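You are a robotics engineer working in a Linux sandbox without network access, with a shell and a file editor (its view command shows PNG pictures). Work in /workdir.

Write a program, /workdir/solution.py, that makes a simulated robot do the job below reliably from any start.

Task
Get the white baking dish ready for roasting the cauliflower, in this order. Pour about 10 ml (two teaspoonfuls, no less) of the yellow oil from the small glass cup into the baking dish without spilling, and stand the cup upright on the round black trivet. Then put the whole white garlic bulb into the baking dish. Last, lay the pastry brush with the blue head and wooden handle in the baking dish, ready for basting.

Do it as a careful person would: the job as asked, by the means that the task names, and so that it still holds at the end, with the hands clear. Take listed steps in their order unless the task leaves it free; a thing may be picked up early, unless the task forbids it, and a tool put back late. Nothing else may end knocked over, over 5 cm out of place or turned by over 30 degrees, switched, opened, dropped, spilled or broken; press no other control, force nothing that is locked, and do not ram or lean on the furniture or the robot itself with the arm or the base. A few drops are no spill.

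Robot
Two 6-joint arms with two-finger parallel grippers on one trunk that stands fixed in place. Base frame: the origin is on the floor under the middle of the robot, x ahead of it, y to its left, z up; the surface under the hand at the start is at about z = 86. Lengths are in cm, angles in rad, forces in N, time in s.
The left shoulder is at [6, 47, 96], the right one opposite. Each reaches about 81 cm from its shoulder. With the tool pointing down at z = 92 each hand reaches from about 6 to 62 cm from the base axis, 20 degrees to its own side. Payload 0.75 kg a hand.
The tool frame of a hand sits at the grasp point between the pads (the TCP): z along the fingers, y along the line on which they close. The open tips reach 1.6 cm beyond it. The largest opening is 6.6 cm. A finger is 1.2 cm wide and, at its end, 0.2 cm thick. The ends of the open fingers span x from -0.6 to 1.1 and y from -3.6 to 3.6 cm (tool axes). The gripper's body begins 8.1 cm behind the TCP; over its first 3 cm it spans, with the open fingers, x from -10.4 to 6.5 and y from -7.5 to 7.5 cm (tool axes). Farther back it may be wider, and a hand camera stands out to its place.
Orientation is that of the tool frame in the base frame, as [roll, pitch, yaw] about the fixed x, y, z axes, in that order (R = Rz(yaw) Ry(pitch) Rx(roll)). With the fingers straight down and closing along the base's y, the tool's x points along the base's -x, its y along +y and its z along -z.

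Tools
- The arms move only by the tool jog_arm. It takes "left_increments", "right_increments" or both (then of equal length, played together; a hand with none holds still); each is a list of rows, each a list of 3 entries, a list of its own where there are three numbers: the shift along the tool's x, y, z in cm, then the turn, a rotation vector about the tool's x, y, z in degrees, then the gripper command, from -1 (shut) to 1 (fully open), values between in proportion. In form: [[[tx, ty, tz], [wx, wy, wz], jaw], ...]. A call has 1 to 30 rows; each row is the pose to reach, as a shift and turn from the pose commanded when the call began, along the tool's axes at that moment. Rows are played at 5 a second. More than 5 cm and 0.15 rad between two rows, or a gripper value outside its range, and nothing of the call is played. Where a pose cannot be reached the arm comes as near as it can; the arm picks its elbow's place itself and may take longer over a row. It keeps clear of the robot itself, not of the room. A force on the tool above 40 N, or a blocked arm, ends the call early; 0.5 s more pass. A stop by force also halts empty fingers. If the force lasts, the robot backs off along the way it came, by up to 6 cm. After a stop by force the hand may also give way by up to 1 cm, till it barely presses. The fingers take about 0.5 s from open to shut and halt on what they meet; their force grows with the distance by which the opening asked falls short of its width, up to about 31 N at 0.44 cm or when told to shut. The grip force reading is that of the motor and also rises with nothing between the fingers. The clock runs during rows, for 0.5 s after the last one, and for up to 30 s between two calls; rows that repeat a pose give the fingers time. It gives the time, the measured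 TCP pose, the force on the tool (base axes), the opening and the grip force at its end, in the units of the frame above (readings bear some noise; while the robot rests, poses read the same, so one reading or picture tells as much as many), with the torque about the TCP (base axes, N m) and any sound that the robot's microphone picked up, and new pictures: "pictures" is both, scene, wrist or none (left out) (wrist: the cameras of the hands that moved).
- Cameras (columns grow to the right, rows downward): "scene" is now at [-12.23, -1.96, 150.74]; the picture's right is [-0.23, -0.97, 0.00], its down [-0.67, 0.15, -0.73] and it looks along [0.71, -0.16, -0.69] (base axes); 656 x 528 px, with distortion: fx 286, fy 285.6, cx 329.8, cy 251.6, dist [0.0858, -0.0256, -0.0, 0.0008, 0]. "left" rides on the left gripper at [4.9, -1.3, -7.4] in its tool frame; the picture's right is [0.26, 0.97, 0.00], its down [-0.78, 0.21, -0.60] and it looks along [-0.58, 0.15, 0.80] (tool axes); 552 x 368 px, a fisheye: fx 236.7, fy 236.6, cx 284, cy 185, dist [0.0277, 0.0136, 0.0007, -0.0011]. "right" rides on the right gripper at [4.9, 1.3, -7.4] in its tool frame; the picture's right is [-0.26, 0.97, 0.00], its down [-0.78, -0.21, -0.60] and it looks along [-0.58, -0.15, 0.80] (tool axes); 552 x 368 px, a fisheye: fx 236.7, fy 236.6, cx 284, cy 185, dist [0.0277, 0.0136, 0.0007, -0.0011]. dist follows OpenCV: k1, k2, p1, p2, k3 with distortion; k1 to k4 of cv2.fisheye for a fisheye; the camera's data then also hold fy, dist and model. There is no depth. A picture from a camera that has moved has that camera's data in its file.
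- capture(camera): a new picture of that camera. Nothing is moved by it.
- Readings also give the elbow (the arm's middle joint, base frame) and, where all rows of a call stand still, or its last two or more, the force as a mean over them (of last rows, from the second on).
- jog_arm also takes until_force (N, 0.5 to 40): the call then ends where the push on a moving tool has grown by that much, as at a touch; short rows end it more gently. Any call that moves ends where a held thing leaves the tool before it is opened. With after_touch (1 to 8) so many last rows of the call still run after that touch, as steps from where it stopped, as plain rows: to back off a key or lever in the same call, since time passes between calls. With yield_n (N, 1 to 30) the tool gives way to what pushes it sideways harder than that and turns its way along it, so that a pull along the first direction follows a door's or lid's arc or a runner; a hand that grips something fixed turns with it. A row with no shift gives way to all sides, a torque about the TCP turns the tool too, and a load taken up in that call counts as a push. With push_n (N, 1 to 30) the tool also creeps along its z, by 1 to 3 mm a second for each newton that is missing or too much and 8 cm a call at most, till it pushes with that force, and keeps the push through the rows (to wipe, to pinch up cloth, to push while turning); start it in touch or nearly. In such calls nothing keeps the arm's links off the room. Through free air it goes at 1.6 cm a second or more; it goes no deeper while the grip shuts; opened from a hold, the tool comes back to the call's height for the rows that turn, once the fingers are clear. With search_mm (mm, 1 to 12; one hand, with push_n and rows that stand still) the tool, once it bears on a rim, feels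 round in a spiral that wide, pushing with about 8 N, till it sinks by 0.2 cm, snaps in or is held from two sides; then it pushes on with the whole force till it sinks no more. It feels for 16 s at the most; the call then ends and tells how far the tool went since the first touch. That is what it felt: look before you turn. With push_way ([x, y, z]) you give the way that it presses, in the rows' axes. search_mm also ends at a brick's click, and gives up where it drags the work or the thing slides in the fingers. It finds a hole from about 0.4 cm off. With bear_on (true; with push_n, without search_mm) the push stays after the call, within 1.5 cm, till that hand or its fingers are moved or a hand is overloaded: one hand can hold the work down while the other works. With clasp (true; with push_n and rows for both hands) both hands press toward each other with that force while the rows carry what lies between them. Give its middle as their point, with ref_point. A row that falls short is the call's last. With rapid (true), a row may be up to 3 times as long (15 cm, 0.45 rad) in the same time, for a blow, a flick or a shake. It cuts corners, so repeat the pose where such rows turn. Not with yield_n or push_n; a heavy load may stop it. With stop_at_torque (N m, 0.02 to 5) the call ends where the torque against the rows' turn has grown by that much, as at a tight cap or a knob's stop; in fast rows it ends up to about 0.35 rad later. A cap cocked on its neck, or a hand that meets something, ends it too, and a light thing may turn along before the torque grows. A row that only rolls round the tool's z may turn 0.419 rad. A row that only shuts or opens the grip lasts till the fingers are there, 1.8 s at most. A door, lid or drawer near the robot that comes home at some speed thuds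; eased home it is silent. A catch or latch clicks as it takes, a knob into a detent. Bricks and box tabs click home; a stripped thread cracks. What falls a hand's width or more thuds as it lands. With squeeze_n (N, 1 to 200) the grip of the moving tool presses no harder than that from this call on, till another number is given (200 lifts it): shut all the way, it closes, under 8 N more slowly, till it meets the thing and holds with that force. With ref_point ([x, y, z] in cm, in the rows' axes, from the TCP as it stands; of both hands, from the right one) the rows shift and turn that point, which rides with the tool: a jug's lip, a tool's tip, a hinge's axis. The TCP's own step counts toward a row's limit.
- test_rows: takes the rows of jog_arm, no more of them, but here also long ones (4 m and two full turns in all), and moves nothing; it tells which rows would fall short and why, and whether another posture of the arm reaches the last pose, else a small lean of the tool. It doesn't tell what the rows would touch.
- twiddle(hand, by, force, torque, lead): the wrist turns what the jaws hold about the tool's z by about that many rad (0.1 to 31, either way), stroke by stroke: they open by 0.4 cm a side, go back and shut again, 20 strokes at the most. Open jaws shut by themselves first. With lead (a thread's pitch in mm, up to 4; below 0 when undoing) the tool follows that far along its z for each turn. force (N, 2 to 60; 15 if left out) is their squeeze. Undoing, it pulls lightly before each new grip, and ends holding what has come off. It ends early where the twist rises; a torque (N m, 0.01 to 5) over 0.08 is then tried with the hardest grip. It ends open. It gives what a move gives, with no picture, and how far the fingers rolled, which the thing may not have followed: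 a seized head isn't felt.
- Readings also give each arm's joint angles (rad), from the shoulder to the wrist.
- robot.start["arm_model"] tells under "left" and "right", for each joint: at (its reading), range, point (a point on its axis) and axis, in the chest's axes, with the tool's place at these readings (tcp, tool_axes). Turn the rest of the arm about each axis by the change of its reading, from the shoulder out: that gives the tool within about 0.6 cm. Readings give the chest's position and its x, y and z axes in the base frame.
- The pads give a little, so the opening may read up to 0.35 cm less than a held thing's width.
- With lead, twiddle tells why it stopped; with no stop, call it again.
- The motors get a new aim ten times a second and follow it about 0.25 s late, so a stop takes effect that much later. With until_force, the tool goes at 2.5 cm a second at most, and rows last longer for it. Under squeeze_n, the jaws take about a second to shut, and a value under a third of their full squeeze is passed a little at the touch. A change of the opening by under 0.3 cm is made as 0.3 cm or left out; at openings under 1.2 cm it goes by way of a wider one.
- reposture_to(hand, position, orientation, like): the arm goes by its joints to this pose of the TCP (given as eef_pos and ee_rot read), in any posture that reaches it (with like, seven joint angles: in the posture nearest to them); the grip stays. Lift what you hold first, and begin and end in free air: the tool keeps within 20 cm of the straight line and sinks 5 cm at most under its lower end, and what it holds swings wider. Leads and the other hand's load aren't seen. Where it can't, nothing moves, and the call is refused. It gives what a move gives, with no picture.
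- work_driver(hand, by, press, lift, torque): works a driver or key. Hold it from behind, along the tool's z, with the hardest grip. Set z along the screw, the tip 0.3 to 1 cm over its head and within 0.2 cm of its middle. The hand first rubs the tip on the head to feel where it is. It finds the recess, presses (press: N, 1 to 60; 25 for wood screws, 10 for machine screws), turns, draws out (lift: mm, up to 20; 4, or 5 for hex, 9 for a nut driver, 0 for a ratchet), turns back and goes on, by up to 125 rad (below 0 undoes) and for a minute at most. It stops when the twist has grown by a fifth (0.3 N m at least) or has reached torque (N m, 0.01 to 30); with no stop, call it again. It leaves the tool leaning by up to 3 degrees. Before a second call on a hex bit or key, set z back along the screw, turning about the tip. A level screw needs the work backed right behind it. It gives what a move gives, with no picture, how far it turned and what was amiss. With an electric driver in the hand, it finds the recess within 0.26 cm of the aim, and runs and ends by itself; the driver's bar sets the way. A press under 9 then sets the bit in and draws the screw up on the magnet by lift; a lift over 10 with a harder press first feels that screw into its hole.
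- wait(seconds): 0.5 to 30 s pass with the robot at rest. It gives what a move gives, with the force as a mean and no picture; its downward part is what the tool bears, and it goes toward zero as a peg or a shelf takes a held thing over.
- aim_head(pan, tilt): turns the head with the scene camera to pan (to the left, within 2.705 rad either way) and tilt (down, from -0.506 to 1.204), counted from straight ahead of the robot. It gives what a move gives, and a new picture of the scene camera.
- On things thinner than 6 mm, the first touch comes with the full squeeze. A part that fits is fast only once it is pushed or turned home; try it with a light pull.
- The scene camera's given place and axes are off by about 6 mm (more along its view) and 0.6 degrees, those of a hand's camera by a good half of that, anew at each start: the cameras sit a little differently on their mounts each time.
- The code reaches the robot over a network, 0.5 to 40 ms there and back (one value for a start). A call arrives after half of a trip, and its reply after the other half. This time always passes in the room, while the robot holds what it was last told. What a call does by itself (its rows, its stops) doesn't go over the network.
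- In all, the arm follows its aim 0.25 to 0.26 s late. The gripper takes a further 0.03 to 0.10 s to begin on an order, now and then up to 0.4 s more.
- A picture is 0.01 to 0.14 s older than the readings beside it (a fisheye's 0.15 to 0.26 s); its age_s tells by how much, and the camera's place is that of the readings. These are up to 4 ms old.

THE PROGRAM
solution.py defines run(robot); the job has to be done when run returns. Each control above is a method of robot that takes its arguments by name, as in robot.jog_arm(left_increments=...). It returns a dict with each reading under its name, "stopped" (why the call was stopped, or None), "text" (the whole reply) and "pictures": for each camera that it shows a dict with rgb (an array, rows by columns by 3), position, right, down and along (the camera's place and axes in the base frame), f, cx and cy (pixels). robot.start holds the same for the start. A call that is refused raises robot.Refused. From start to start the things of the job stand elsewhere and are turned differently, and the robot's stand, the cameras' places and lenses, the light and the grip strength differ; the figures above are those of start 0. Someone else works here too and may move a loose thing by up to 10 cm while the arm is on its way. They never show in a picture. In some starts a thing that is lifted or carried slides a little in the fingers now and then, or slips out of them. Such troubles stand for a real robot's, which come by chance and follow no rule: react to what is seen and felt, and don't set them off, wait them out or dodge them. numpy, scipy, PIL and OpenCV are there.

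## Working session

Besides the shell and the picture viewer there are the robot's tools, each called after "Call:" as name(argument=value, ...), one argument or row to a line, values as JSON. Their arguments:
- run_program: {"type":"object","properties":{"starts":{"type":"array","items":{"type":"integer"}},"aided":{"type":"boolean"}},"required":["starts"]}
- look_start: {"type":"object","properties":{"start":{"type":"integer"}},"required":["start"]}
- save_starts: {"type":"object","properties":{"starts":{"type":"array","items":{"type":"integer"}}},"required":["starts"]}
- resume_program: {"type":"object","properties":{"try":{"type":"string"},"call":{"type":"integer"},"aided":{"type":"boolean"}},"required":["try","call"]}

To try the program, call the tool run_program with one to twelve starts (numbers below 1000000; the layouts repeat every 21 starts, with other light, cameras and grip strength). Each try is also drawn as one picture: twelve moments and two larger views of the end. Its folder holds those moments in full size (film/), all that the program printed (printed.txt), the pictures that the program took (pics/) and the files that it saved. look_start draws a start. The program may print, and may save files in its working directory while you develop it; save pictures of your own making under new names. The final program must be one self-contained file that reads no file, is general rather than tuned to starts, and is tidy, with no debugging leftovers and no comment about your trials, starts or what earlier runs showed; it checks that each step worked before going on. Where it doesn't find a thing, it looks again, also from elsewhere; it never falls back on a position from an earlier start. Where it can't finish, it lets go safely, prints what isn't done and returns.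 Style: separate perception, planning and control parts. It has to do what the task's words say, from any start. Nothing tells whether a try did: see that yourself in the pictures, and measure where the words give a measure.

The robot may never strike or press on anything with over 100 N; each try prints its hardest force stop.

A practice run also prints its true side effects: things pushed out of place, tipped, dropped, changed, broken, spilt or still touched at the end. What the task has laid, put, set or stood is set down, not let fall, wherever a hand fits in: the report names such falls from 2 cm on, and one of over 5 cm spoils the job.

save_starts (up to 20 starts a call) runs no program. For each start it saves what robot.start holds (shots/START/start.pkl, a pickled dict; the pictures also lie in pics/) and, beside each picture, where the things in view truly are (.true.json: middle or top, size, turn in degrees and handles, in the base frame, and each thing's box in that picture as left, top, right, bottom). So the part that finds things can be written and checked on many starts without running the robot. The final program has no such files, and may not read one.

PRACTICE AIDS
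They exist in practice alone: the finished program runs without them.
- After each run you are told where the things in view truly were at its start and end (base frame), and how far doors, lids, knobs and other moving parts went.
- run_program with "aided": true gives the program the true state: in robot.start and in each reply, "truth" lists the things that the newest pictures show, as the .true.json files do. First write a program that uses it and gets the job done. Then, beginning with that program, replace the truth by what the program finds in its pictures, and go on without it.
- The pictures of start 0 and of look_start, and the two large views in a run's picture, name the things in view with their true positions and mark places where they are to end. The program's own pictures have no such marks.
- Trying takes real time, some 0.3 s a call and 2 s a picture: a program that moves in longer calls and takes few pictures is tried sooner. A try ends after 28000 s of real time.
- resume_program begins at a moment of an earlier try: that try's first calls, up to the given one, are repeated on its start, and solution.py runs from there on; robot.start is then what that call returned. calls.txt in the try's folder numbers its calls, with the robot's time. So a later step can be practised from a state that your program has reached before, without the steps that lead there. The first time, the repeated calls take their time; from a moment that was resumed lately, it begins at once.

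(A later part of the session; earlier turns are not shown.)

```bash
cd /workdir/dev; cat src/c_finders.py; ls ../runs; cat ../runs/016_start15/log.txt | cut -c1-190 | sed -n '18,110p'
```

```text
# ======================================================================================
# Perception: the things of the job
# ======================================================================================

def lying_at(xy, yaw, z=TABLE_Z):
    return Pose(at_height(xy, z), turn("z", yaw))


def climb(score, start, steps, rounds=5, width=2):
    """The numbers near the start with the best score, searched on ever finer lattices, and that score."""
    best, steps = np.array(start, float), np.array(steps, float)
    lattice = np.array(list(product(range(-width, width + 1), repeat=len(best))))
    for _ in range(rounds):
        candidates = best + lattice * steps
        scores = score(candidates)
        best, steps = candidates[scores.argmax()], steps * (0.5 if width > 1 else 0.7)
    return best, float(scores.max())


def laid_out(points, placings):
    """Points of a thing's own frame for each of many placings (x, y, yaw) on the table."""
    axes = rotation(np.radians(placings[:, 2:3]) * UP)
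    return np.einsum("nij,pj->npi", axes, points) + at_height(placings[:, None], 0.0)


def contrast(camera, image, inner, outer, full):
    """For each row of point pairs: how clearly the image is higher at the inner ones, from -1 to 1."""
    step = camera.sample(image, inner, np.nan) - camera.sample(image, outer, np.nan)
    return np.tanh(np.nan_to_num(step) / full).mean(1)


def ring_kernel(inner, outer, cell):
    span = np.arange(-math.ceil(outer / cell), math.ceil(outer / cell) + 1) * cell
    radius = np.hypot(span[:, None], span[None])
    kernel = ((radius >= inner) & (radius <= outer)).astype(np.float32)
    return kernel / kernel.sum()


def ring_mean(image, inner, outer, cell):
    return cv2.filter2D(image.astype(np.float32), -1, ring_kernel(inner, outer, cell), borderType=cv2.BORDER_CONSTANT)


def peaks(score, grid, floor, spacing):
    """Places on the table where the score is highest nearby and above the floor, the best first."""
    size = 2 * round(spacing / grid.cell) + 1
    cells = np.argwhere((score >= cv2.dilate(score, np.ones((size, size), np.uint8))) & (score > floor))
    return grid.to_table(cells[np.argsort(-score[tuple(cells.T)])])


def search_grid(near, reach, cell):
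    return Grid(TABLE_X, TABLE_Y, cell) if near is None else Grid.around(near, reach, cell)


def rounded_outline(half_size, radius, z):
    """Points round a rectangle with round corners, and the outward direction at each."""
    far = circle(20.0, 72)[:, :2]
    for _ in range(8):
        core = np.clip(far, radius - half_size, half_size - radius)
        outward = (far - core) / np.linalg.norm(far - core, axis=1, keepdims=True)
        edge = core + radius * outward
        far = far * ((np.linalg.norm(edge, axis=1) + 0.05) / np.linalg.norm(far, axis=1))[:, None]
    return at_height(edge, z), at_height(outward, 0.0)


def find_dish(camera, near=None):
    """The pose of the dish's foot (x along its length) in a picture from far off, or None."""
    grid, rim_z = search_grid(near, 30, 0.5), TABLE_Z + DISH_HEIGHT
    fullness = ring_mean(camera.sample(camera.bright, grid.points(rim_z - 1)) > 0.4, 0, 12, grid.cell)
    if fullness.max() < 0.4:
        return None
    handles = np.array([[DISH_HALF_SPAN * end, side, rim_z - 0.3] for end in (1, -1) for side in range(-4, 5)])
    parts = (rounded_outline(DISH_HALF_SIZE, 3.8, rim_z), rounded_outline(DISH_HALF_SIZE - 1.3, 3.1, TABLE_Z + 0.7),
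             (handles, np.sign(handles) * [1, 0, 0]))
    points, outward = (np.concatenate(part) for part in zip(*parts))
    whiteness = np.clip(camera.bright, 0.15, 0.55)
    wood = (np.abs(camera.bright) < 0.25).astype(np.float32)

    def score(placings, depth):
        inner, outer = (laid_out(points + way * depth * outward, placings) for way in (-1, 1))
        return contrast(camera, whiteness, inner, outer, 0.4) - camera.sample(wood, inner).mean(1)

    middle, fits = peaks(fullness, grid, 0.39, 10)[0], []
    for yaws in (range(0, 60, 10), range(60, 120, 10), range(120, 180, 10)):
        placings = np.array([[*(middle + shift), yaw] for shift in product(np.arange(-7.5, 7.6, 1.5), repeat=2)
                             for yaw in yaws])
        fits.append(climb(lambda p: score(p, 0.6), placings[score(placings, 1.5).argmax()], [0.7, 0.7, 4]))
    placing, quality = max(fits, key=lambda fit: fit[1])
    return lying_at(placing, placing[2]) if quality > 0.1 else None


def find_trivet(cameras, near=None):
    """The middle of the trivet's top, known by its ring and its bars, or None."""
    grid = search_grid(near, 26, 0.25)
    kernel = ring_kernel(TRIVET_RADIUS - 1.3, TRIVET_RADIUS + 0.1, grid.cell)
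    span = np.arange(len(kernel)) - len(kernel) // 2
    twice = 2 * np.arctan2(span[:, None], span[None])
    score = 0
    for camera in cameras:
        shade = camera.sample(camera.bright, grid.points(TRIVET_TOP_Z), np.nan)
        down, across = np.gradient(blurred(shade, 0.8))
        slope = np.nan_to_num(across + 1j * down)
        grain = (slope ** 2 / (np.abs(slope) ** 2 + 0.03 ** 2)).astype(np.complex64)
        ring = sum(cv2.filter2D(part.copy(), -1, kernel * wave(twice), borderType=cv2.BORDER_CONSTANT)
                   for part, wave in ((grain.real, np.cos), (grain.imag, np.sin)))
        bars = np.hypot(*(ring_mean(part, 0, TRIVET_RADIUS - 1.5, grid.cell) for part in (grain.real, grain.imag)))
        score = score + np.sqrt(np.maximum(ring, 0) * bars)
    found = peaks(score, grid, 0.43, 8)
    return at_height(found[0], TRIVET_TOP_Z) if len(found) else None


def oil_map(camera, grid):
    """How much each place looks like the oil in a glass: olive, and no brighter than the wood."""
    points = grid.points(TABLE_Z + 1.5)
    bright, warm, green = (camera.sample(image, points) for image in (camera.bright, camera.warm, camera.green))
    green, warm = (ring_mean(image, 0, 2.2, grid.cell) - ring_mean(image, 5, 7, grid.cell) for image in (green, warm))
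    plain = ring_mean(np.abs(bright - ring_mean(bright, 5, 7, grid.cell)) < 0.3, 0, 2.2, grid.cell)
    return np.tanh(green / 0.04) * plain * np.clip(0.6 + warm / 0.15, 0.3, 1.0)


def guess_cup_places(camera):
    """Places where the oil cup may stand, from a picture taken far off, the likeliest first."""
    grid = search_grid(None, 0, 0.4)
    return list(at_height(peaks(oil_map(camera, grid), grid, 0.2, 4), TABLE_Z))


def rim_image(camera):
    """High along thin greenish lines, such as the bead of the cup's rim."""
    green = np.log(camera.rgb + 20) @ np.float32([-0.62, 1.0, -0.38])
    ridge = np.tanh((blurred(green, 1.8) - blurred(green, 6)) / 0.015)
    return ridge * (blurred(camera.rgb.mean(2), 1.5) > 45)


def find_cup(camera, near, floor_z=TABLE_Z):
    """The middle of the standing cup's rim in a close picture, or None."""
    grid, ridge = search_grid(near, 18, 0.12), rim_image(camera)
    rim_z, rim = floor_z + CUP_RIM_HEIGHT, circle(CUP_RIM_RADIUS, 72)
    score = ring_mean(camera.sample(ridge, grid.points(rim_z)), CUP_RIM_RADIUS - 0.15, CUP_RIM_RADIUS + 0.15, grid.cell)
    for place in peaks(score, grid, 0.2, 3)[:3]:
        middle, quality = climb(lambda c: camera.sample(ridge, c[:, None] + rim).mean(1),
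                                at_height(place, rim_z), [0.2, 0.2, 0.1], rounds=4, width=4)
        contents = camera.sample(camera.bright, (middle - 2.8 * UP + circle(1.5, 24))[None])
        if quality > 0.35 and np.median(contents) < 0.45:
            return middle
    return None


def cup_outline(eye):
    """Points on the cup's edges as the eye sees them (all in the cup's frame), the way across the edge at each,
    and which of them lie on the near side of the rim, where a light band borders on a dark one."""
    ways = circle(1.0, 48)
    across = np.cross(ways * CUP_RADIUS - eye, np.cross(UP, ways))
    across *= np.sign((across * ways).sum(1, keepdims=True)) / np.linalg.norm(across, axis=1, keepdims=True)
    heights = np.linspace(0.3, 3.6, 14)
    radii, above, below = (np.interp(heights + step, *CUP_PROFILE.T) for step in (0, 0.25, -0.25))
    slopes, levels = 2 * (above - below), heights - CUP_RIM_HEIGHT
    spread = np.arccos(np.clip((radii + slopes * (eye[2] - levels)) / np.hypot(*eye[:2]), -1, 1))
    points, normals = [ways * CUP_RADIUS, ways * (2 * CUP_RIM_RADIUS - CUP_RADIUS)], [across, across]
    for angles in (math.atan2(eye[1], eye[0]) + side * spread for side in (1, -1)):
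        points.append(np.c_[radii * np.cos(angles), radii * np.sin(angles), levels])
        normals.append(np.c_[np.cos(angles), np.sin(angles), -slopes] / np.hypot(1, slopes)[:, None])
    return np.concatenate(points), np.concatenate(normals), np.flatnonzero(ways @ eye > 0.55 * np.hypot(*eye[:2]))


def find_held_cup(camera, expected):
    """The pose of the held cup's rim, which may have swung about its pinched wall or slid; None if not seen."""
    shade = blurred(np.log(camera.rgb[..., :2].mean(2) + 15), 0.8)
    pinch, usual = np.array([0, CUP_RIM_RADIUS, -1.0]), np.array([6, 9, 0.6, 0.25, 0.5])
    points, across, near = cup_outline(expected.inverse().place(camera.pose.position))

    def swings(changes):
        return rotation(np.radians(changes[:, :3] * [1, 1, 0]))

    def score(changes, depth):
        inner, outer = (np.einsum("nij,pj->npi", swings(changes), points + way * depth * across - pinch)
                        + pinch + changes[:, None, 2:] for way in (-1, 1))
        steps = camera.sample(shade, expected.place(inner)) - camera.sample(shade, expected.place(outer))
        fit = (np.tanh(np.abs(steps) / 0.2).mean(1) + np.tanh(steps[:, near] / 0.7).mean(1)) / 2
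        return fit - 0.004 * ((changes / usual) ** 2).sum(1)

    chance, changes, spread = np.random.default_rng(0), np.zeros((1, 5)), usual
    for depth in (0.16, 0.14, 0.12, 0.1, 0.08, 0.07, 0.07):
        tries = changes[chance.integers(len(changes), size=1200)] + spread * chance.normal(size=(1200, 5))
        changes = np.r_[changes, tries]
        scores = score(changes, depth)
        changes, spread = changes[np.argsort(-scores)[:25]], spread * 0.55
    swing = swings(changes)[0]
    return expected @ Pose(pinch + changes[0, 2:] - swing @ pinch, swing) if scores.max() > 0.52 else None


def measure_puddle(camera, dish, spot, cup=None):
    """The volume (ml) of the puddle near the spot, or None if the cup and the arm hide too much of the place."""
    grid = Grid.around(spot, 10, 0.1)
    points = grid.points(DISH_FLOOR_Z + OIL_FILM / 2)
    clear = 1 - camera.black.astype(np.uint8)
    if cup is not None:
        wall = np.concatenate([circle(radius + 0.6, 24) + (height - CUP_RIM_HEIGHT) * UP for height, radius in CUP_PROFILE])
        cv2.fillConvexPoly(clear, cv2.convexHull(camera.project(cup.place(wall)).astype(np.int32)), 0)
    floor = (np.abs(dish.inverse().place(points)[..., :2]) < DISH_HALF_SIZE - 1.5).all(-1)
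    shown = floor & (camera.sample(clear, points) > 0) & (camera.sample(camera.bright, points) > 0.25)
    if shown[np.linalg.norm(grid.xy - spot[:2], axis=-1) < 4.5].mean() < 0.35:
        return None
    blue = camera.sample(camera.rgb[..., 2] / (camera.rgb[..., :2].mean(2) + 1), points)
    yellow = shown * (1 - blue / np.percentile(blue[shown], 75))
    oil = largest_blob(yellow > 0.2)
    if oil.sum() < 50:
        return 0.0
    oil = largest_blob(yellow > 0.5 * np.percentile(yellow[oil], 60))
    edge = grid.xy[oil & (eroded(~shown | oil, 3) == 0)]
    if len(edge) > 60:
        *middle, rest = np.linalg.lstsq(np.c_[2 * edge, np.ones(len(edge))], (edge ** 2).sum(1), rcond=None)[0]
        oil |= floor & ~shown & (((grid.xy - middle) ** 2).sum(-1) < rest + np.dot(middle, middle))
    return oil.sum() * grid.cell ** 2 * OIL_FILM


def guess_garlic_places(camera, near=None):
    """Places of small white round things, the one with the most garlic-like tint first."""
    grid = search_grid(near, 16, 0.25)
    white = np.clip(camera.sample(camera.bright, grid.points(TABLE_Z + GARLIC_WAIST + 0.3)), 0.1, 0.7)
    score = ring_mean(white, 0, GARLIC_RADIUS - 0.3, grid.cell) - ring_mean(white, 3.4, 4.4, grid.cell)
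    places = at_height(peaks(blurred(score, 1), grid, 0.25, 3), TABLE_Z)
    tint = camera.warm - 3 * camera.green
    disc = np.concatenate([circle(radius, 16) for radius in (0.7, 1.4)]) + (GARLIC_WAIST + 0.3) * UP
    return sorted(places, key=lambda place: -np.median(camera.sample(tint, (place + disc)[None])))


def find_garlic(camera, near):
    """Where the garlic stands, from a close picture taken from above, or None."""
    edge = circle(1.0, 54)

    def score(places):
        waists = at_height(places, TABLE_Z + GARLIC_WAIST)[:, None]
        return contrast(camera, camera.bright, waists + edge * (GARLIC_RADIUS - 0.35),
                        waists + edge * (GARLIC_RADIUS + 0.05), 0.5)

    for guess in guess_garlic_places(camera, near)[:3]:
        place, quality = climb(score, guess[:2], [0.2, 0.2], rounds=3, width=5)
        if quality > 0.35:
            return at_height(place, TABLE_Z)
    return None


def find_brush(camera, near=None, floor_z=TABLE_Z):
    """The pose of the brush's middle on its floor (x toward the blue head), or None."""
    grid, z = search_grid(near, 24, 0.3), floor_z + 0.7 * BRUSH_THICKNESS
    half, neck = BRUSH_LENGTH / 2, BRUSH_LENGTH / 2 - BRUSH_HEAD_LENGTH
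    warm = blurred(camera.warm, 0.8)
    handle, head = np.linspace(0.8 - half, neck - 0.3, 24), np.linspace(neck + 0.3, half - 0.6, 10)
    pairs = [([x, 0.45 * side, z], [x, 1.45 * side, z]) for x in handle for side in (1, -1)]
    pairs += [([x, 2.3 * side, z], [x, 1.3 * side, z]) for x in head for side in (1, -1)]
    pairs += [([neck - 0.4, y, z], [neck + 0.4, y, z]) for y in np.linspace(-0.7, 0.7, 10)]
    warmer, colder = np.array(pairs).transpose(1, 0, 2)

    def score(placings):
        return contrast(camera, warm, laid_out(warmer, placings), laid_out(colder, placings), 0.4)

    fits = []
    for blue in peaks(ring_mean(camera.sample(warm, grid.points(z)) < -0.3, 0, 3, grid.cell), grid, 0.15, 4)[:4]:
        placings = np.array([[*(blue - back * heading(yaw)[:2] + side * heading(yaw + 90)[:2]), yaw]
                             for yaw in range(0, 360, 4) for back in (5.5, 6.5, 7.5) for side in (-0.5, 0, 0.5)])
        fits.append(climb(score, placings[score(placings).argmax()], [0.4, 0.4, 2]))
    placing, quality = max(fits, key=lambda fit: fit[1], default=(None, 0))
    return lying_at(placing, placing[2], floor_z) if quality > 0.3 else None

002_start1
004_start0
005_start0
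005_start2
005_start6
006_start0
007_start0
008_start0
009_start0
010_start0
011_start0
012_start0
013_start0
013_start1
013_start3
013_start4
013_start5
013_start7
014_start0
014_start1
014_start10
014_start11
014_start3
014_start4
014_start5
014_start7
014_start8
014_start9
015_start15
016_start0
016_start15
016_start18
016_start3
017_start15
018_start15
019_start15
020_start15
#34 t53.5 r [ 32.3 -56.6 112. ] err [-0.3 -0.3 -0.4] [ 0.  1. -0.] q [ 1.6  0.   1.8 -0. ] w 6.6 
cal {'right': 2125, 'left': 1841, 'scene': 748} 19 [ 0.48  0.22 -0.21 -0.33  0.45 -0.65] [-1.42  0.17 -0.29  2.54  2.96 -1.25]
    find_dish s [36.76 -3.89 86.  ] yaw 180 tilt 0.0 q0.30 0.2s | true ([37.3, -4.0, 88.7], -179.0, 0)
    find_trivet s [ 32.75 -43.5   87.8 ] q0.00 0.0s | true ([32.9, -43.5, 86.9], -135.0, 0)
#38 t68.2 r [ 56.4 -24.5  99. ] err [-0.2  0.1 -0.1] [ 1.  0. -0.] q [ 1.5  0.   0.7 -0. ] w 3.3 
    find_cup w [ 66.36 -19.68  90.19] q0.55 0.0s | true ([66.6, -20.1, 88.2], 88.0, 0)
#40 t70.8 r [ 62.5 -17.6  95. ] err [-0.   0.1  0.2] [-0. -0. -0.] q [ 0.8 -0.1  1.1 -0.4] w 3.3 
    find_cup w [ 66.34 -19.68  90.24] q0.71 0.0s | true ([66.6, -20.1, 88.2], 88.0, 0)
#42 t72.9 r [ 63.2 -17.3  91.6] err [-0.1  0.4  0.1] [-0. -0.  0.] q [ 0.8 -0.1  1.  -0.4] w 3.3 
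#43 t75.0 r [ 63.7 -17.2  89.3] err [-0.3  0.6 -0.1] [-0. -0.  1.] q [ 0.8 -0.1  1.  -0.4] w 3.3 
#44 t76.4 r [ 63.7 -17.2  89.3] err [-0.3  0.6 -0.1] [-0.  0.  0.] q [ 0.8 -0.1  1.  -0.4] w 3.3 
    take 0.42 28.0
#46 t80.8 r [ 61.3 -18.3  96.8] err [-0.   0.1  0.1] [ 0. -0.  0.] q [ 0.9 -0.1  1.1 -0.4] w 0.4 
    find_held_cup w [ 63.85 -20.43  98.24] yaw 49 tilt 7.6 q0.00 0.2s | true ([64.2, -21.0, 96.2], 94.0, 6)
    find_dish s [36.76 -3.81 86.  ] yaw 0 tilt 0.0 q0.31 0.2s | true ([37.3, -4.0, 88.7], -179.0, 0)
#50 t85.8 r [34.  -4.3 97. ] err [0.1 0.1 0.1] [-0. -1.  0.] q [ 1.6 -0.1  0.8 -0.2] w 0.4 
    find_held_cup w [37.45 -5.48 97.57] yaw 69 tilt 2.0 q0.00 0.2s | true ([37.6, -5.8, 95.9], 114.0, 1)
    find_dish s [36.53 -3.98 86.  ] yaw -1 tilt 0.0 q0.16 0.2s | true ([37.3, -4.0, 88.7], -179.0, 0)
#53 t90.2 r [34.3 -4.5 97.9] err [-0.2 -0.   0.1] [-0.  0. -0.] q [ 1.5  0.5  1.  -0.5] w 0.4 
    find_held_cup w [37.37 -5.82 97.14] yaw 68 tilt 25.6 q0.00 0.2s | true ([36.8, -5.8, 95.5], 110.0, 25)
    measure_puddle s 0.00 q0.00 0.0s | true None
#56 t93.4 r [34.6 -4.6 98.2] err [-0.1 -0.  -0. ] [-0. -0.  0.] q [ 1.5  0.6  1.1 -0.5] w 0.4 
    find_held_cup w [37.61 -5.89 97.01] yaw 68 tilt 31.0 q0.00 0.2s | true ([37.0, -5.7, 95.4], 109.0, 30)
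    measure_puddle s 0.00 q0.00 0.0s | true None
#59 t96.7 r [34.8 -4.8 98.4] err [0.1 0.1 0.1] [ 0. -0.  0.] q [ 1.5  0.6  1.1 -0.6] w 0.4 
    find_held_cup w [37.95 -5.85 97.04] yaw 68 tilt 35.8 q0.00 0.2s | true ([37.2, -5.6, 95.5], 108.0, 35)
    measure_puddle s 0.00 q0.00 0.0s | true None
#62 t99.9 r [35.2 -4.9 98.6] err [ 0.1 -0.  -0. ] [-0. -0.  0.] q [ 1.4  0.7  1.2 -0.6] w 0.4 
    find_held_cup w [38.18 -5.75 96.6 ] yaw 68 tilt 42.6 q0.00 0.2s | true ([37.3, -5.8, 95.5], 106.0, 40)
    measure_puddle s 0.00 q0.00 0.0s | true None
#65 t103.1 r [35.6 -5.  98.8] err [ 0.1 -0.  -0. ] [ 0. -0. -0.] q [ 1.4  0.8  1.2 -0.6] w 0.4 
    find_held_cup w [38.34 -5.83 96.53] yaw 68 tilt 48.3 q0.00 0.3s | true ([37.4, -5.8, 95.5], 103.0, 45)
    measure_puddle s 0.00 q0.00 0.0s | true None
#68 t106.3 r [36.  -5.2 98.9] err [-0.1 -0.1  0.1] [-0.  0. -0.] q [ 1.4  0.9  1.3 -0.6] w 0.4 
    find_held_cup w [38.49 -6.05 96.48] yaw 68 tilt 52.5 q0.00 0.2s | true ([37.4, -6.0, 95.6], 100.0, 50)
    measure_puddle s 6.68 q0.00 0.0s | true None
#71 t109.2 r [36.3 -5.3 99. ] err [-0.2  0.1 -0. ] [0. 0. 0.] q [ 1.3  0.9  1.4 -0.6] w 0.4 
    find_held_cup w [38.62 -5.85 96.22] yaw 69 tilt 56.8 q0.00 0.2s | true ([37.5, -5.9, 95.5], 98.0, 54)
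    measure_puddle s 9.36 q0.00 0.0s | true None
#74 t112.0 r [36.5 -5.4 99.1] err [ 0.1 -0.   0. ] [0. 0. 0.] q [ 1.3  0.9  1.4 -0.6] w 0.4 
    find_held_cup w [39.08 -6.27 96.59] yaw 67 tilt 54.3 q0.00 0.2s | true ([37.7, -5.9, 95.6], 97.0, 55)
    measure_puddle s 11.33 q0.00 0.0s | true None
#77 t114.2 r [34.4 -4.6 98. ] err [ 0.2 -0.1  0.1] [ 0. -0.  0.] q [ 1.5  0.5  1.  -0.5] w 0.4 
#78 t116.5 r [33.9 -4.4 97.2] err [-0.1 -0.  -0. ] [-0. -0. -0.] q [ 1.6 -0.1  0.8 -0.1] w 0.4 
    measure_puddle s None q0.00 0.0s | true None
#81 t121.6 r [ 34.4 -40.3  97.2] err [-0.1  0.1 -0.1] [0. 0. 0.] q [ 2.2 -0.5  1.1  1.2] w 0.35 
    find_held_cup w [ 32.57 -43.3   98.05] yaw -27 tilt 5.1 q0.00 0.2s | true ([32.8, -43.6, 95.8], 20.0, 4)
#84 t124.0 r [ 34.4 -40.4  92.4] err [-0.1  0.3 -0.1] [ 1.  0. -0.] q [ 2.3 -0.5  1.   1.2] w 0.35 
    find_held_cup w [ 32.68 -43.51  92.77] yaw -27 tilt 3.5 q0.00 0.2s | true ([32.6, -43.4, 90.9], 20.0, 2)
#86 t125.9 r [ 34.3 -40.1  91.3] err [-0.   0.2 -0. ] [ 0. -0.  0.] q [ 2.3 -0.5  1.   1.3] w 0.35 
#89 t130.2 r [ 33.5 -38.9  97. ] err [-0.1 -0.1 -0.1] [-0.  0. -0.] q [ 2.2 -0.5  1.2  1.2] w 3.26 
#91 t132.1 r [ 33.4 -39.1 102.9] err [-0.   0.  -0.1] [-0.  0.  0.] q [ 2.1 -0.5  1.4  1.1] w 3.26 
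    measure_puddle s 11.90 q0.00 0.0s | true None
#94 t135.5 r [ 32.3 -56.6 112. ] err [ 0.  -0.1 -0.3] [1. 0. 0.] q [ 1.6  0.   1.8 -0. ] w 6.56 
#96 t138.9 r [ 32.7 -25.3 101. ] err [-0.  -0.2  0.1] [-0. -0. -0.] q [ 1.8 -0.   1.4  0. ] w 6.56 
    find_garlic w [ 33.1  -24.75  86.  ] q0.74 0.0s | true ([33.4, -24.8, 88.6], 71.0, 0)
    find_dish s [36.72 -3.58 86.  ] yaw -179 tilt 0.0 q0.25 0.2s | true ([37.3, -4.0, 88.7], -179.0, 0)
#99 t141.0 r [ 33.1 -24.8  94.4] err [ 0.1 -0.1  0.2] [-0. -0. -0.] q [ 1.9 -0.   1.2  0. ] w 6.56 
    find_garlic w [ 33.1  -24.75  86.  ] q0.74 0.0s | true ([33.4, -24.8, 88.6], 71.0, 0)
#101 t143.0 r [ 33.1 -24.8  91.4] err [ 0.   0.1 -0.1] [-0. -0.  0.] q [ 2.  -0.   1.1  0. ] w 6.56 
#102 t145.1 r [ 33.1 -24.8  88.4] err [0.1 0.1 0.1] [-0. -0.  0.] q [ 2. -0.  1.  0.] w 6.56 
    take 5.39 16.5
#104 t149.3 r [ 33.1 -24.6  96. ] err [-0.   0.1  0.2] [ 0. -0.  1.] q [ 1.9 -0.   1.2 -0. ] w 5.39 
    find_dish s [36.67 -4.29 86.  ] yaw 2 tilt 0.0 q0.25 0.2s | true ([37.3, -4.0, 88.7], -179.0, 0)
#107 t152.2 r [31.2 -7.4 96. ] err [ 0.1 -0.1  0.1] [-0. -0. -0.] q [ 1.3 -0.   1.4  0. ] w 5.39 
    find_dish s [36.53 -4.03 86.  ] yaw -1 tilt 0.0 q0.16 0.2s | true ([37.3, -4.0, 88.7], -179.0, 0)
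#110 t154.8 r [31.2 -7.4 90.6] err [ 0.2 -0.   0.1] [-0. -0. -0.] q [ 1.4 -0.   1.2  0. ] w 5.32 
#111 t156.7 r [31.2 -7.4 89.2] err [ 0.1 -0.  -0. ] [-0. -0. -0.] q [ 1.5 -0.   1.2  0. ] w 5.32 
#114 t161.2 r [31.3 -7.4 97. ] err [0.  0.1 0. ] [ 0. -0.  0.] q [ 1.3 -0.   1.4 -0. ] w 6.6 
#116 t165.5 r [ 32.3 -56.6 112. ] err [-0.   0.2 -0.6] [2. 0. 1.] q [ 1.6  0.   1.8 -0. ] w 6.6 
    find_brush s [38.02 24.74 86.  ] yaw 133 tilt 0.0 q0.52 0.1s | true ([39.1, 24.6, 86.6], 133.0, 0)
    find_dish s [36.81 -3.68 86.  ] yaw 0 tilt 0.0 q0.26 0.2s | true ([37.3, -4.0, 88.7], -179.0, 0)
#119 t168.8 l [37.3 25.5 99.7] err [0.2 0.2 0.3] [ 0. -0.  0.] q [ 1.7 -0.   1.4 -0.2] w 4.0 
#120 t170.7 l [37.3 25.5 93.7] err [0.  0.1 0.1] [ 0. -0.  0.] q [ 1.8 -0.   1.2 -0.2] w 4.0 
    find_brush w [38.5  24.72 86.  ] yaw 134 tilt 0.0 q0.73 0.1s | true ([39.1, 24.6, 86.6], 133.0, 0)
#122 t172.9 l [37.8 25.4 89.8] err [-0.   0.1  0.1] [-0. -0. -0.] q [ 1.9 -0.   1.1 -0.2] w 4.0 
#123 t175.1 l [37.8 25.4 87.8] err [ 0.  0. -0.] [-0. -0. -0.] q [ 1.9 -0.   1.  -0.2] w 4.0 
    take 2.09 27.8
#125 t179.1 l [37.8 25.5 95.1] err [-0.1  0.1 -0.1] [0. 0. 0.] q [ 1.8 -0.   1.2 -0.2] w 2.09 
    find_dish s [36.76 -3.68 86.  ] yaw -180 tilt 0.0 q0.27 0.2s | true ([37.3, -4.0, 88.7], -179.0, 0)
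#128 t182.9 l [35.7  0.6 95.1] err [ 0.   0.1 -0.5] [ 1. -0.  0.] q [1.  0.1 1.4 1. ] w 2.02 
#129 t184.2 l [35.7  0.6 95.1] err [-0.1  0.1  0. ] [ 0.  0. -0.] q [1.  0.1 1.4 1. ] w 2.02 
    find_dish s [36.84 -3.73 86.  ] yaw -0 tilt 0.0 q0.21 0.2s | true ([37.3, -4.0, 88.7], -179.0, 0)
#132 t186.7 l [35.7  0.6 89.7] err [-0.   0.  -0.1] [ 0. -0.  0.] q [1.1 0.1 1.3 1. ] w 2.02 
#133 t188.6 l [35.7  0.6 88.3] err [0.  0.  0.1] [-0. -0. -0.] q [1.1 0.1 1.2 0.9] w 2.02 
#136 t192.7 l [35.7  0.6 96.4] err [0.2 0.1 0.1] [-0. -0. -0.] q [0.9 0.1 1.4 1. ] w 3.04 
#138 t197.0 l [ 33.9  49.4 112. ] err [-0.  -0.3  0.1] [-1. -0. -0.] q [ 1.6  0.   1.8 -0. ] w 3.04 
```

```bash
cd /workdir/runs; ls 016_start15 017_start15 020_start15; for r in 006 007 008 009 010 011 012 017 018 019 020; do echo == $r; ls ${r}_*/ | tr '\n' ' '; echo; done; cd ../dev; cat e7.py | head -120; cat x_none.py
```

```text
016_start15:
cal.npy
calls.txt
film
film.png
finds.pkl
log.txt
moves.pkl
pics
printed.txt
rec.pkl
solution.py

017_start15:
calls.txt
film
film.png
pics
printed.txt
solution.py

020_start15:
calls.txt
film
film.png
pics
printed.txt
solution.py
== 006
calls.txt film film.png log.pkl log.txt pics printed.txt solution.py 
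== 007
calls.txt film film.png log.pkl log.txt pics printed.txt solution.py 
== 008
calls.txt film film.png log.pkl log.txt pics printed.txt solution.py 
== 009
calls.txt film film.png log.pkl log.txt pics printed.txt solution.py 
== 010
calls.txt film film.png log.pkl log.txt pics printed.txt solution.py 
== 011
calls.txt film film.png log.pkl log.txt pics printed.txt solution.py 
== 012
calls.txt film film.png id.pkl log.txt pics printed.txt solution.py 
== 017
calls.txt film film.png pics printed.txt solution.py 
== 018
calls.txt film film.png pics printed.txt solution.py 
== 019
calls.txt film film.png pics printed.txt solution.py 
== 020
calls.txt film film.png pics printed.txt solution.py 
def run(robot):
    k=Kin(START,'right'); last=robot.start
    q=lambda: np.array(last['right_joint angles'])[J]
    qc=q().copy(); out=[]
    def go(qn,n,hold=1):
        nonlocal last,qc
        p0,R0=k.fk(qc); rows=[]
        for t in list(np.arange(1,n+1)/n)+[1]*hold:
            p,R=k.fk(qc+(qn-qc)*t); rows.append([(R0.T@(p-p0)).tolist(),np.degrees(Rot.from_matrix(R0.T@R).as_rotvec()).tolist(),1])
        last=robot.jog_arm(right_increments=rows,pictures='none'); qc=qn.copy()
        p,R,P,A=k.chain(q()); tau=np.cross(A,p-P)@np.array(last['right_contact_force'])/100+A@np.array(last['right_torque'])
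        out.append((qc,q(),tau,last['time_s'])); say(np.degrees(qc),'lag',np.degrees(qc-q()),'tau',tau,last['stopped'])
    for base in ([.28,.85,.7,.18,.65,-.7],[.3,0,1.8,0,1.3,.3]):
        base=np.array(base); go(base,26)
        for j in (1,2,4,0):
            for d in (1,2,2.5,3,3.3,2,1,0,-1,-1.5,-2,-2.3,-1,0):
                qn=base.copy(); qn[j]+=math.radians(d); go(qn,2)
            say('')
    pickle.dump(out,open('id.pkl','wb'))
```

```bash
cd /workdir/runs; sed -n '45,80p' 016_start15/calls.txt | cut -c1-160; tail -5 020_start15/calls.txt | cut -c1-200
```

```text
45 77.7 s jog_arm
46 80.8 s jog_arm
47 80.8 s capture
48 81.1 s capture
49 81.1 s capture
50 85.8 s jog_arm
51 85.8 s capture
52 86.1 s capture
53 90.2 s jog_arm
54 90.2 s capture
55 90.5 s capture
56 93.4 s jog_arm
57 93.4 s capture
58 93.7 s capture
59 96.7 s jog_arm
60 96.7 s capture
61 96.9 s capture
62 99.9 s jog_arm
63 99.9 s capture
64 100.1 s capture
65 103.1 s jog_arm
66 103.1 s capture
67 103.4 s capture
68 106.3 s jog_arm
69 106.3 s capture
70 106.6 s capture
71 109.2 s jog_arm
72 109.2 s capture
73 109.4 s capture
74 112.0 s jog_arm
75 112.0 s capture
76 112.2 s capture
77 114.2 s jog_arm
78 116.5 s jog_arm
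79 116.5 s capture
80 116.5 s capture
69 106.3 s capture
70 106.6 s capture
71 109.2 s jog_arm
72 109.2 s capture
73 110.2 s wait
```

```bash
cd /workdir/runs; for r in 006 007 008 009 010 011; do echo == $r; cat ${r}_*/log.txt | cut -c1-200 | tail -32; done | head -220
```

```text
== 006
move left [ 32.4  19.2 105.7] err [-0.13  0.46 -0.16] [ 0.76 -0.19  0.42] F [-6.5, 9.0, -3.6] w 6.6 0.1 q [ 0.79  0.02  1.57  0.05  1.47 -0.63] None t 4.0
move right [ 65.75 -28.34  98.92] err [-0.44  0.   -0.32] [0.23 1.09 0.33] F [-16.0, -3.9, -0.2] w 3.3 0.1 q [ 0.29  0.46  1.4   0.27  0.46 -0.83] None t 8.5
move right [ 75.75 -26.34  94.42] err [0.41 0.05 0.37] [ 0.18 -0.64  0.07] F [-31.0, -9.3, -2.7] w 3.3 0.0 q [ 0.28  0.96  0.63  0.16  0.69 -0.71] None t 10.4
move right [ 75.75 -26.34  94.42] err [ 0.03 -0.17 -1.35] [-0.26  0.99 -0.35] F [-1.2, -1.0, -2.5] w 3.3 0.1 q [ 0.28  0.96  0.68  0.15  0.67 -0.7 ] None t 11.5
move right [ 75.75 -26.34  94.42] err [ 0.04 -0.08 -0.68] [-0.4   0.88  0.1 ] F [6.0, 0.2, -2.0] w 3.3 0.0 q [ 0.28  0.96  0.65  0.15  0.7  -0.71] None t 12.6
move right [ 75.75 -26.34  94.42] err [ 0.01  0.16 -1.04] [-0.35  0.48 -0.03] F [36.2, 9.5, -1.2] w 3.3 0.0 q [ 0.28  0.96  0.67  0.15  0.67 -0.7 ] None t 13.7
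move right [ 75.75 -26.34  94.42] err [-0.16  0.27  0.09] [0.3  0.15 0.08] F [26.7, 7.9, -1.8] w 3.3 0.1 q [ 0.28  0.94  0.68  0.16  0.68 -0.71] None t 14.8
move right [ 75.75 -26.34  91.42] err [0.07 0.04 1.51] [ 0.31 -1.34 -0.05] F [18.0, 5.7, 1.6] w 3.3 0.0 q [ 0.28  0.94  0.75  0.19  0.59 -0.75] None t 16.1
move right [ 75.75 -26.34  91.42] err [ 0.08 -0.06  1.42] [ 0.29 -1.34  0.02] F [-23.5, -4.5, 0.6] w 3.3 0.0 q [ 0.28  0.94  0.75  0.19  0.59 -0.75] None t 17.2
move right [ 75.75 -26.34  91.42] err [-0.06 -0.14 -0.12] [-0.01  0.36  0.22] F [-21.9, -4.3, 0.7] w 3.3 0.1 q [ 0.27  0.96  0.74  0.2   0.6  -0.76] None t 18.3
move right [ 75.75 -26.34  89.92] err [ 0.17 -0.22  0.54] [-0.19 -0.37 -0.44] F [4.8, 0.0, 4.7] w 3.3 0.0 q [ 0.28  0.97  0.76  0.18  0.56 -0.75] None t 19.4
move right [ 75.75 -26.34  89.92] err [ 0.08  0.05 -0.27] [ 0.23 -0.03  0.22] F [-21.9, -6.0, 1.6] w 3.3 0.1 q [ 0.28  0.98  0.76  0.22  0.56 -0.78] None t 20.6
move right [ 75.75 -26.34  89.92] err [-0.04  0.02 -0.58] [0.13 0.36 0.22] F [6.8, 2.3, 2.1] w 3.3 0.1 q [ 0.28  0.98  0.77  0.22  0.56 -0.78] None t 21.7
move right [ 75.7  -26.32  89.33] err [-0.02 -0.05 -0.  ] [-0.21  0.16 -0.03] F [-9.5, -2.2, -0.2] w 0.65 31.1 q [ 0.28  0.98  0.76  0.21  0.56 -0.77] None t 23.4
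move right [ 75.75 -26.34  94.92] err [-0.17 -0.   -3.04] [-0.64  2.6  -0.23] F [-1.4, -0.2, -8.7] w 0.43 30.7 q [ 0.28  0.98  0.66  0.14  0.7  -0.69] None t 25.5
move right [ 70.75 -26.34  97.92] err [-0.13  0.08  0.45] [-0.08 -0.42 -0.14] F [27.0, 7.7, -0.8] w 0.32 30.8 q [ 0.3   0.66  1.07  0.16  0.55 -0.71] None t 28.0
== 007
{'name': 'glass oil cup', 'centre': [33.8, -3.9, 99.3], 'size': [8.0, 8.0, 4.4], 'yaw': -140.0, 'tilt': 12, 'foot_top_z': [96.3, 102.4]}
move right [30.53 -2.81 96.27] err [-0.28  0.27  0.28] [ 0.55 -0.38  0.3 ] F [-7.4, -7.1, 0.6] w 0.31 30.6 q [ 0.95  0.17  1.92  0.92  0.46 -1.13] None t 42.4
move right [31.01 -2.95 95.98] err [ 0.02 -0.06 -0.15] [-0.55  0.08 -0.08] F [-5.9, -6.4, -0.9] w 0.31 31.3 q [ 0.88  0.22  1.89  1.03  0.61 -1.14] None t 46.7
35 {'name': 'glass oil cup', 'centre': [33.1, -3.2, 92.3], 'size': [8.0, 8.0, 4.4], 'yaw': -140.0, 'tilt': 31, 'foot_top_z': [87.8, 96.8]} []
move right [31.2  -3.01 96.32] err [ 0.02  0.09 -0.  ] [ 0.14 -0.01  0.24] F [-10.1, -8.3, -0.9] w 0.31 31.3 q [ 0.86  0.23  1.87  1.06  0.67 -1.14] None t 49.8
38 {'name': 'glass oil cup', 'centre': [33.1, -3.1, 92.7], 'size': [8.0, 8.0, 4.4], 'yaw': -139.0, 'tilt': 34, 'foot_top_z': [88.0, 97.3]} []
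move right [31.4  -3.06 96.65] err [-0.12 -0.1  -0.01] [ 0.01  0.22 -0.07] F [-7.9, -6.2, 0.2] w 0.31 30.8 q [ 0.84  0.24  1.86  1.08  0.71 -1.12] None t 53.0
41 {'name': 'glass oil cup', 'centre': [33.0, -3.3, 92.9], 'size': [8.0, 8.0, 4.4], 'yaw': -139.0, 'tilt': 37, 'foot_top_z': [88.0, 97.7]} []
move right [31.61 -3.13 96.97] err [ 0.06 -0.03 -0.03] [-0.14 -0.42 -0.17] F [-8.1, -7.0, 0.8] w 0.31 30.9 q [ 0.82  0.25  1.84  1.09  0.75 -1.1 ] None t 56.1
44 {'name': 'glass oil cup', 'centre': [33.2, -3.2, 93.1], 'size': [8.0, 8.0, 4.4], 'yaw': -139.0, 'tilt': 40, 'foot_top_z': [88.1, 98.1]} []
move right [31.85 -3.19 97.28] err [0.06 0.01 0.  ] [-0.05 -0.08  0.21] F [-9.0, -6.3, 0.2] w 0.31 30.8 q [ 0.8   0.27  1.82  1.1   0.81 -1.08] None t 59.4
47 {'name': 'glass oil cup', 'centre': [33.1, -3.1, 93.3], 'size': [8.0, 8.0, 4.4], 'yaw': -138.0, 'tilt': 43, 'foot_top_z': [88.2, 98.5]} []
move right [32.09 -3.27 97.58] err [ 0.03 -0.01 -0.04] [0.09 0.2  0.09] F [-10.1, -8.2, 0.5] w 0.31 30.5 q [ 0.78  0.28  1.8   1.13  0.86 -1.06] None t 62.6
50 {'name': 'glass oil cup', 'centre': [33.1, -3.2, 93.5], 'size': [8.0, 8.0, 4.4], 'yaw': -137.0, 'tilt': 46, 'foot_top_z': [88.2, 98.8]} []
move right [32.36 -3.34 97.86] err [-0.12  0.02 -0.07] [-0.05  0.18  0.06] F [-9.9, -8.0, 0.7] w 0.31 31.0 q [ 0.77  0.29  1.79  1.15  0.9  -1.04] None t 65.7
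53 {'name': 'glass oil cup', 'centre': [33.1, -3.2, 93.8], 'size': [8.0, 8.0, 4.4], 'yaw': -136.0, 'tilt': 49, 'foot_top_z': [88.3, 99.2]} []
move right [32.63 -3.42 98.13] err [-0.04 -0.04  0.11] [-0.23 -0.33 -0.39] F [-9.8, -7.2, -0.2] w 0.31 30.9 q [ 0.75  0.3   1.77  1.16  0.93 -1.01] None t 68.9
56 {'name': 'glass oil cup', 'centre': [33.2, -3.3, 94.1], 'size': [8.0, 8.0, 4.4], 'yaw': -136.0, 'tilt': 51, 'foot_top_z': [88.6, 99.7]} []
move right [32.92 -3.51 98.38] err [ 0.1   0.06 -0.02] [0.21 0.31 0.24] F [-8.0, -4.5, 0.5] w 0.31 31.1 q [ 0.73  0.33  1.75  1.18  1.   -1.  ] None t 72.0
59 {'name': 'glass oil cup', 'centre': [33.4, -3.1, 94.3], 'size': [8.0, 8.0, 4.4], 'yaw': -134.0, 'tilt': 55, 'foot_top_z': [88.6, 99.9]} []
move right [33.22 -3.59 98.62] err [-0.03 -0.07 -0.  ] [ 0.08 -0.17 -0.03] F [-9.1, -6.9, 0.9] w 0.3 31.2 q [ 0.71  0.34  1.74  1.2   1.03 -0.98] None t 75.2
62 {'name': 'glass oil cup', 'centre': [33.4, -3.3, 94.5], 'size': [8.0, 8.0, 4.4], 'yaw': -133.0, 'tilt': 57, 'foot_top_z': [88.8, 100.2]} []
move right [33.54 -3.68 98.84] err [-0.08  0.14 -0.02] [ 0.07  0.02 -0.11] F [-10.8, -7.4, 0.4] w 0.3 30.8 q [ 0.7   0.36  1.72  1.22  1.07 -0.96] None t 78.3
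65 {'name': 'glass oil cup', 'centre': [33.4, -3.2, 94.7], 'size': [8.0, 8.0, 4.4], 'yaw': -132.0, 'tilt': 60, 'foot_top_z': [88.9, 100.4]} []
move right [33.86 -3.78 99.04] err [-0.01 -0.06 -0.03] [-0.07 -0.07  0.02] F [-11.5, -6.7, -0.1] w 0.3 30.7 q [ 0.68  0.38  1.7   1.24  1.11 -0.93] None t 81.5
68 {'name': 'glass oil cup', 'centre': [33.6, -3.4, 94.9], 'size': [8.0, 8.0, 4.4], 'yaw': -131.0, 'tilt': 63, 'foot_top_z': [89.1, 100.7]} []
move right [34.2  -3.87 99.22] err [0.06 0.02 0.08] [-0.03  0.19 -0.08] F [-10.9, -7.6, 0.2] w 0.3 30.6 q [ 0.67  0.4   1.68  1.26  1.15 -0.9 ] None t 84.6
71 {'name': 'glass oil cup', 'centre': [33.7, -3.4, 95.2], 'size': [8.0, 8.0, 4.4], 'yaw': -129.0, 'tilt': 66, 'foot_top_z': [89.3, 101.0]} []
move right [34.54 -3.97 99.39] err [ 0.05 -0.02 -0.02] [-0.09  0.16  0.06] F [-11.9, -7.3, 0.8] w 0.3 31.1 q [ 0.66  0.42  1.67  1.28  1.19 -0.88] None t 87.8
74 {'name': 'glass oil cup', 'centre': [33.9, -3.4, 95.3], 'size': [8.0, 8.0, 4.4], 'yaw': -128.0, 'tilt': 69, 'foot_top_z': [89.5, 101.2]} []
move right [30.53 -2.81 97.27] err [ 0.41  0.1  -1.25] [-0.73  0.92 -0.2 ] F [11.6, 11.4, -4.4] w 0.3 30.9 q [ 0.94  0.19  1.9   0.88  0.48 -1.08] None t 92.3
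move right [ 30.25  -2.73 100.03] err [-0.06 -0.11  0.12] [-0.45 -0.14  0.08] F [7.6, 14.2, -0.3] w 0.3 31.1 q [ 1.11  0.07  1.93 -0.14  0.28 -0.33] None t 95.0
== 008
move right [30.53 -2.81 97.27] err [ 0.39  0.15 -1.34] [-0.69  1.66 -0.12] F [11.1, 12.7, -3.6] w 0.28 30.8 q [ 0.93  0.2   1.9   0.88  0.5  -1.08] None t 72.0
move right [ 30.25  -2.73 100.03] err [-0.07 -0.03  0.  ] [-0.4  -0.39 -0.24] F [7.6, 11.6, -3.1] w 0.28 30.9 q [ 1.11  0.07  1.93 -0.18  0.27 -0.29] None t 74.9
== 009
move right [30.89  1.95 97.08] err [-0.04 -0.13 -0.  ] [-0.02 -0.42  0.08] F [-10.1, -11.2, -0.7] w 0.28 30.7 q [ 0.91  0.34  1.7   1.06  0.71 -0.98] None t 44.0
move right [33.85  1.09 99.44] err [-0.03  0.23 -0.07] [-0.06 -0.01  0.34] F [-12.0, -8.9, -0.5] w 0.28 31.0 q [ 0.76  0.51  1.52  1.3   1.12 -0.8 ] None t 48.9
move right [37.55  0.02 99.94] err [ 0.19 -0.03 -0.01] [-0.18  0.18 -0.12] F [-4.3, -3.9, 0.9] w 0.28 30.9 q [ 0.65  0.7   1.4   1.57  1.42 -0.57] None t 54.6
{'name': 'glass oil cup', 'centre': [35.0, 1.4, 96.9], 'size': [8.0, 8.0, 4.4], 'yaw': -113.0, 'tilt': 100, 'foot_top_z': [91.0, 102.7]}
move right [ 42.97  -9.97 104.64] err [ 0.33 -0.04 -1.42] [-0.21  2.15 -0.2 ] F [15.6, 8.4, 1.8] w 0.28 30.8 q [ 0.61  0.22  1.6   0.7   0.86 -1.08] None t 58.6
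== 010
move right [ 29.97  -2.97 100.64] err [ 0.38 -0.29 -1.73] [-1.44  1.38 -0.46] F [0.7, 1.4, -9.3] w 0.28 30.8 q [ 0.97  0.11  1.89  0.62  0.48 -0.86] None t 43.5
move right [ 41.48 -22.18 100.64] err [0.11 0.64 0.63] [ 1.33 -0.19  0.84] F [12.5, 7.0, 0.0] w 0.26 30.8 q [ 0.48 -0.12  2.1   0.75  0.51 -1.02] None t 45.8
move right [ 42.52 -23.09  97.08] err [-0.29 -0.28  1.07] [ 0.4  -1.46 -0.41] F [-6.0, -0.1, 2.2] w 0.25 31.3 q [ 0.28  0.03  2.11  1.15  0.82 -1.24] None t 47.5
move right [ 44.85 -25.12  99.44] err [-0.06  0.15 -0.14] [0.03 0.25 0.21] F [-11.8, 0.0, 1.4] w 0.24 30.8 q [ 0.12  0.26  1.93  1.27  1.26 -1.  ] None t 51.6
move right [ 47.75 -27.65  99.94] err [ 0.1  -0.   -0.09] [0.15 0.18 0.31] F [-11.7, 1.0, 2.4] w 0.23 30.9 q [ 0.02  0.5   1.78  1.46  1.59 -0.75] None t 57.4
{'name': 'glass oil cup', 'centre': [46.3, -24.9, 96.7], 'size': [8.0, 8.0, 4.4], 'yaw': -143.0, 'tilt': 101, 'foot_top_z': [90.8, 102.5]}
move right [ 41.48 -22.18 104.64] err [ 0.41  0.08 -0.86] [-0.62  1.24 -0.36] F [14.4, 4.4, 1.1] w 0.23 31.4 q [ 0.48 -0.14  2.02  0.55  0.6  -0.8 ] None t 61.3
== 011
move right [30.69  0.45 97.08] err [-0.11 -0.11 -0.13] [-0.39 -0.25  0.41] F [-10.4, -10.5, -0.2] w 0.28 31.3 q [ 0.89  0.31  1.75  1.07  0.73 -1.01] None t 43.9
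move right [31.73  0.15 98.21] err [ 0.15 -0.02 -0.08] [-0.06 -0.14 -0.18] F [-11.6, -10.9, 0.4] w 0.28 30.8 q [ 0.82  0.36  1.68  1.17  0.9  -0.95] None t 46.6
48.1 {'name': 'glass oil cup', 'centre': [32.5, 0.6, 94.1], 'size': [8.0, 8.0, 4.4], 'yaw': -137.0, 'tilt': 54, 'foot_top_z': [88.7, 99.6]}
49.6 {'name': 'glass oil cup', 'centre': [32.5, 0.6, 94.2], 'size': [8.0, 8.0, 4.4], 'yaw': -137.0, 'tilt': 54, 'foot_top_z': [88.7, 99.6]}
51.2 {'name': 'glass oil cup', 'centre': [32.6, 0.6, 94.2], 'size': [8.0, 8.0, 4.4], 'yaw': -137.0, 'tilt': 54, 'foot_top_z': [88.7, 99.6]}
52.7 {'name': 'glass oil cup', 'centre': [32.6, 0.7, 94.2], 'size': [8.0, 8.0, 4.4], 'yaw': -137.0, 'tilt': 54, 'foot_top_z': [88.7, 99.6]}
move right [30.33  0.56 96.54] err [ 0.28  0.05 -1.4 ] [-0.83  1.62 -0.27] F [11.4, 13.5, -3.3] w 0.28 30.7 q [ 0.92  0.33  1.76  1.05  0.66 -1.04] None t 54.6
move right [ 38.94 -20.58 102.69] err [-0.18  0.08  0.42] [ 0.83 -0.05  0.53] F [11.9, 7.9, 0.3] w 0.25 31.1 q [ 0.64 -0.23  2.15  0.3   0.38 -0.74] None t 57.6
```

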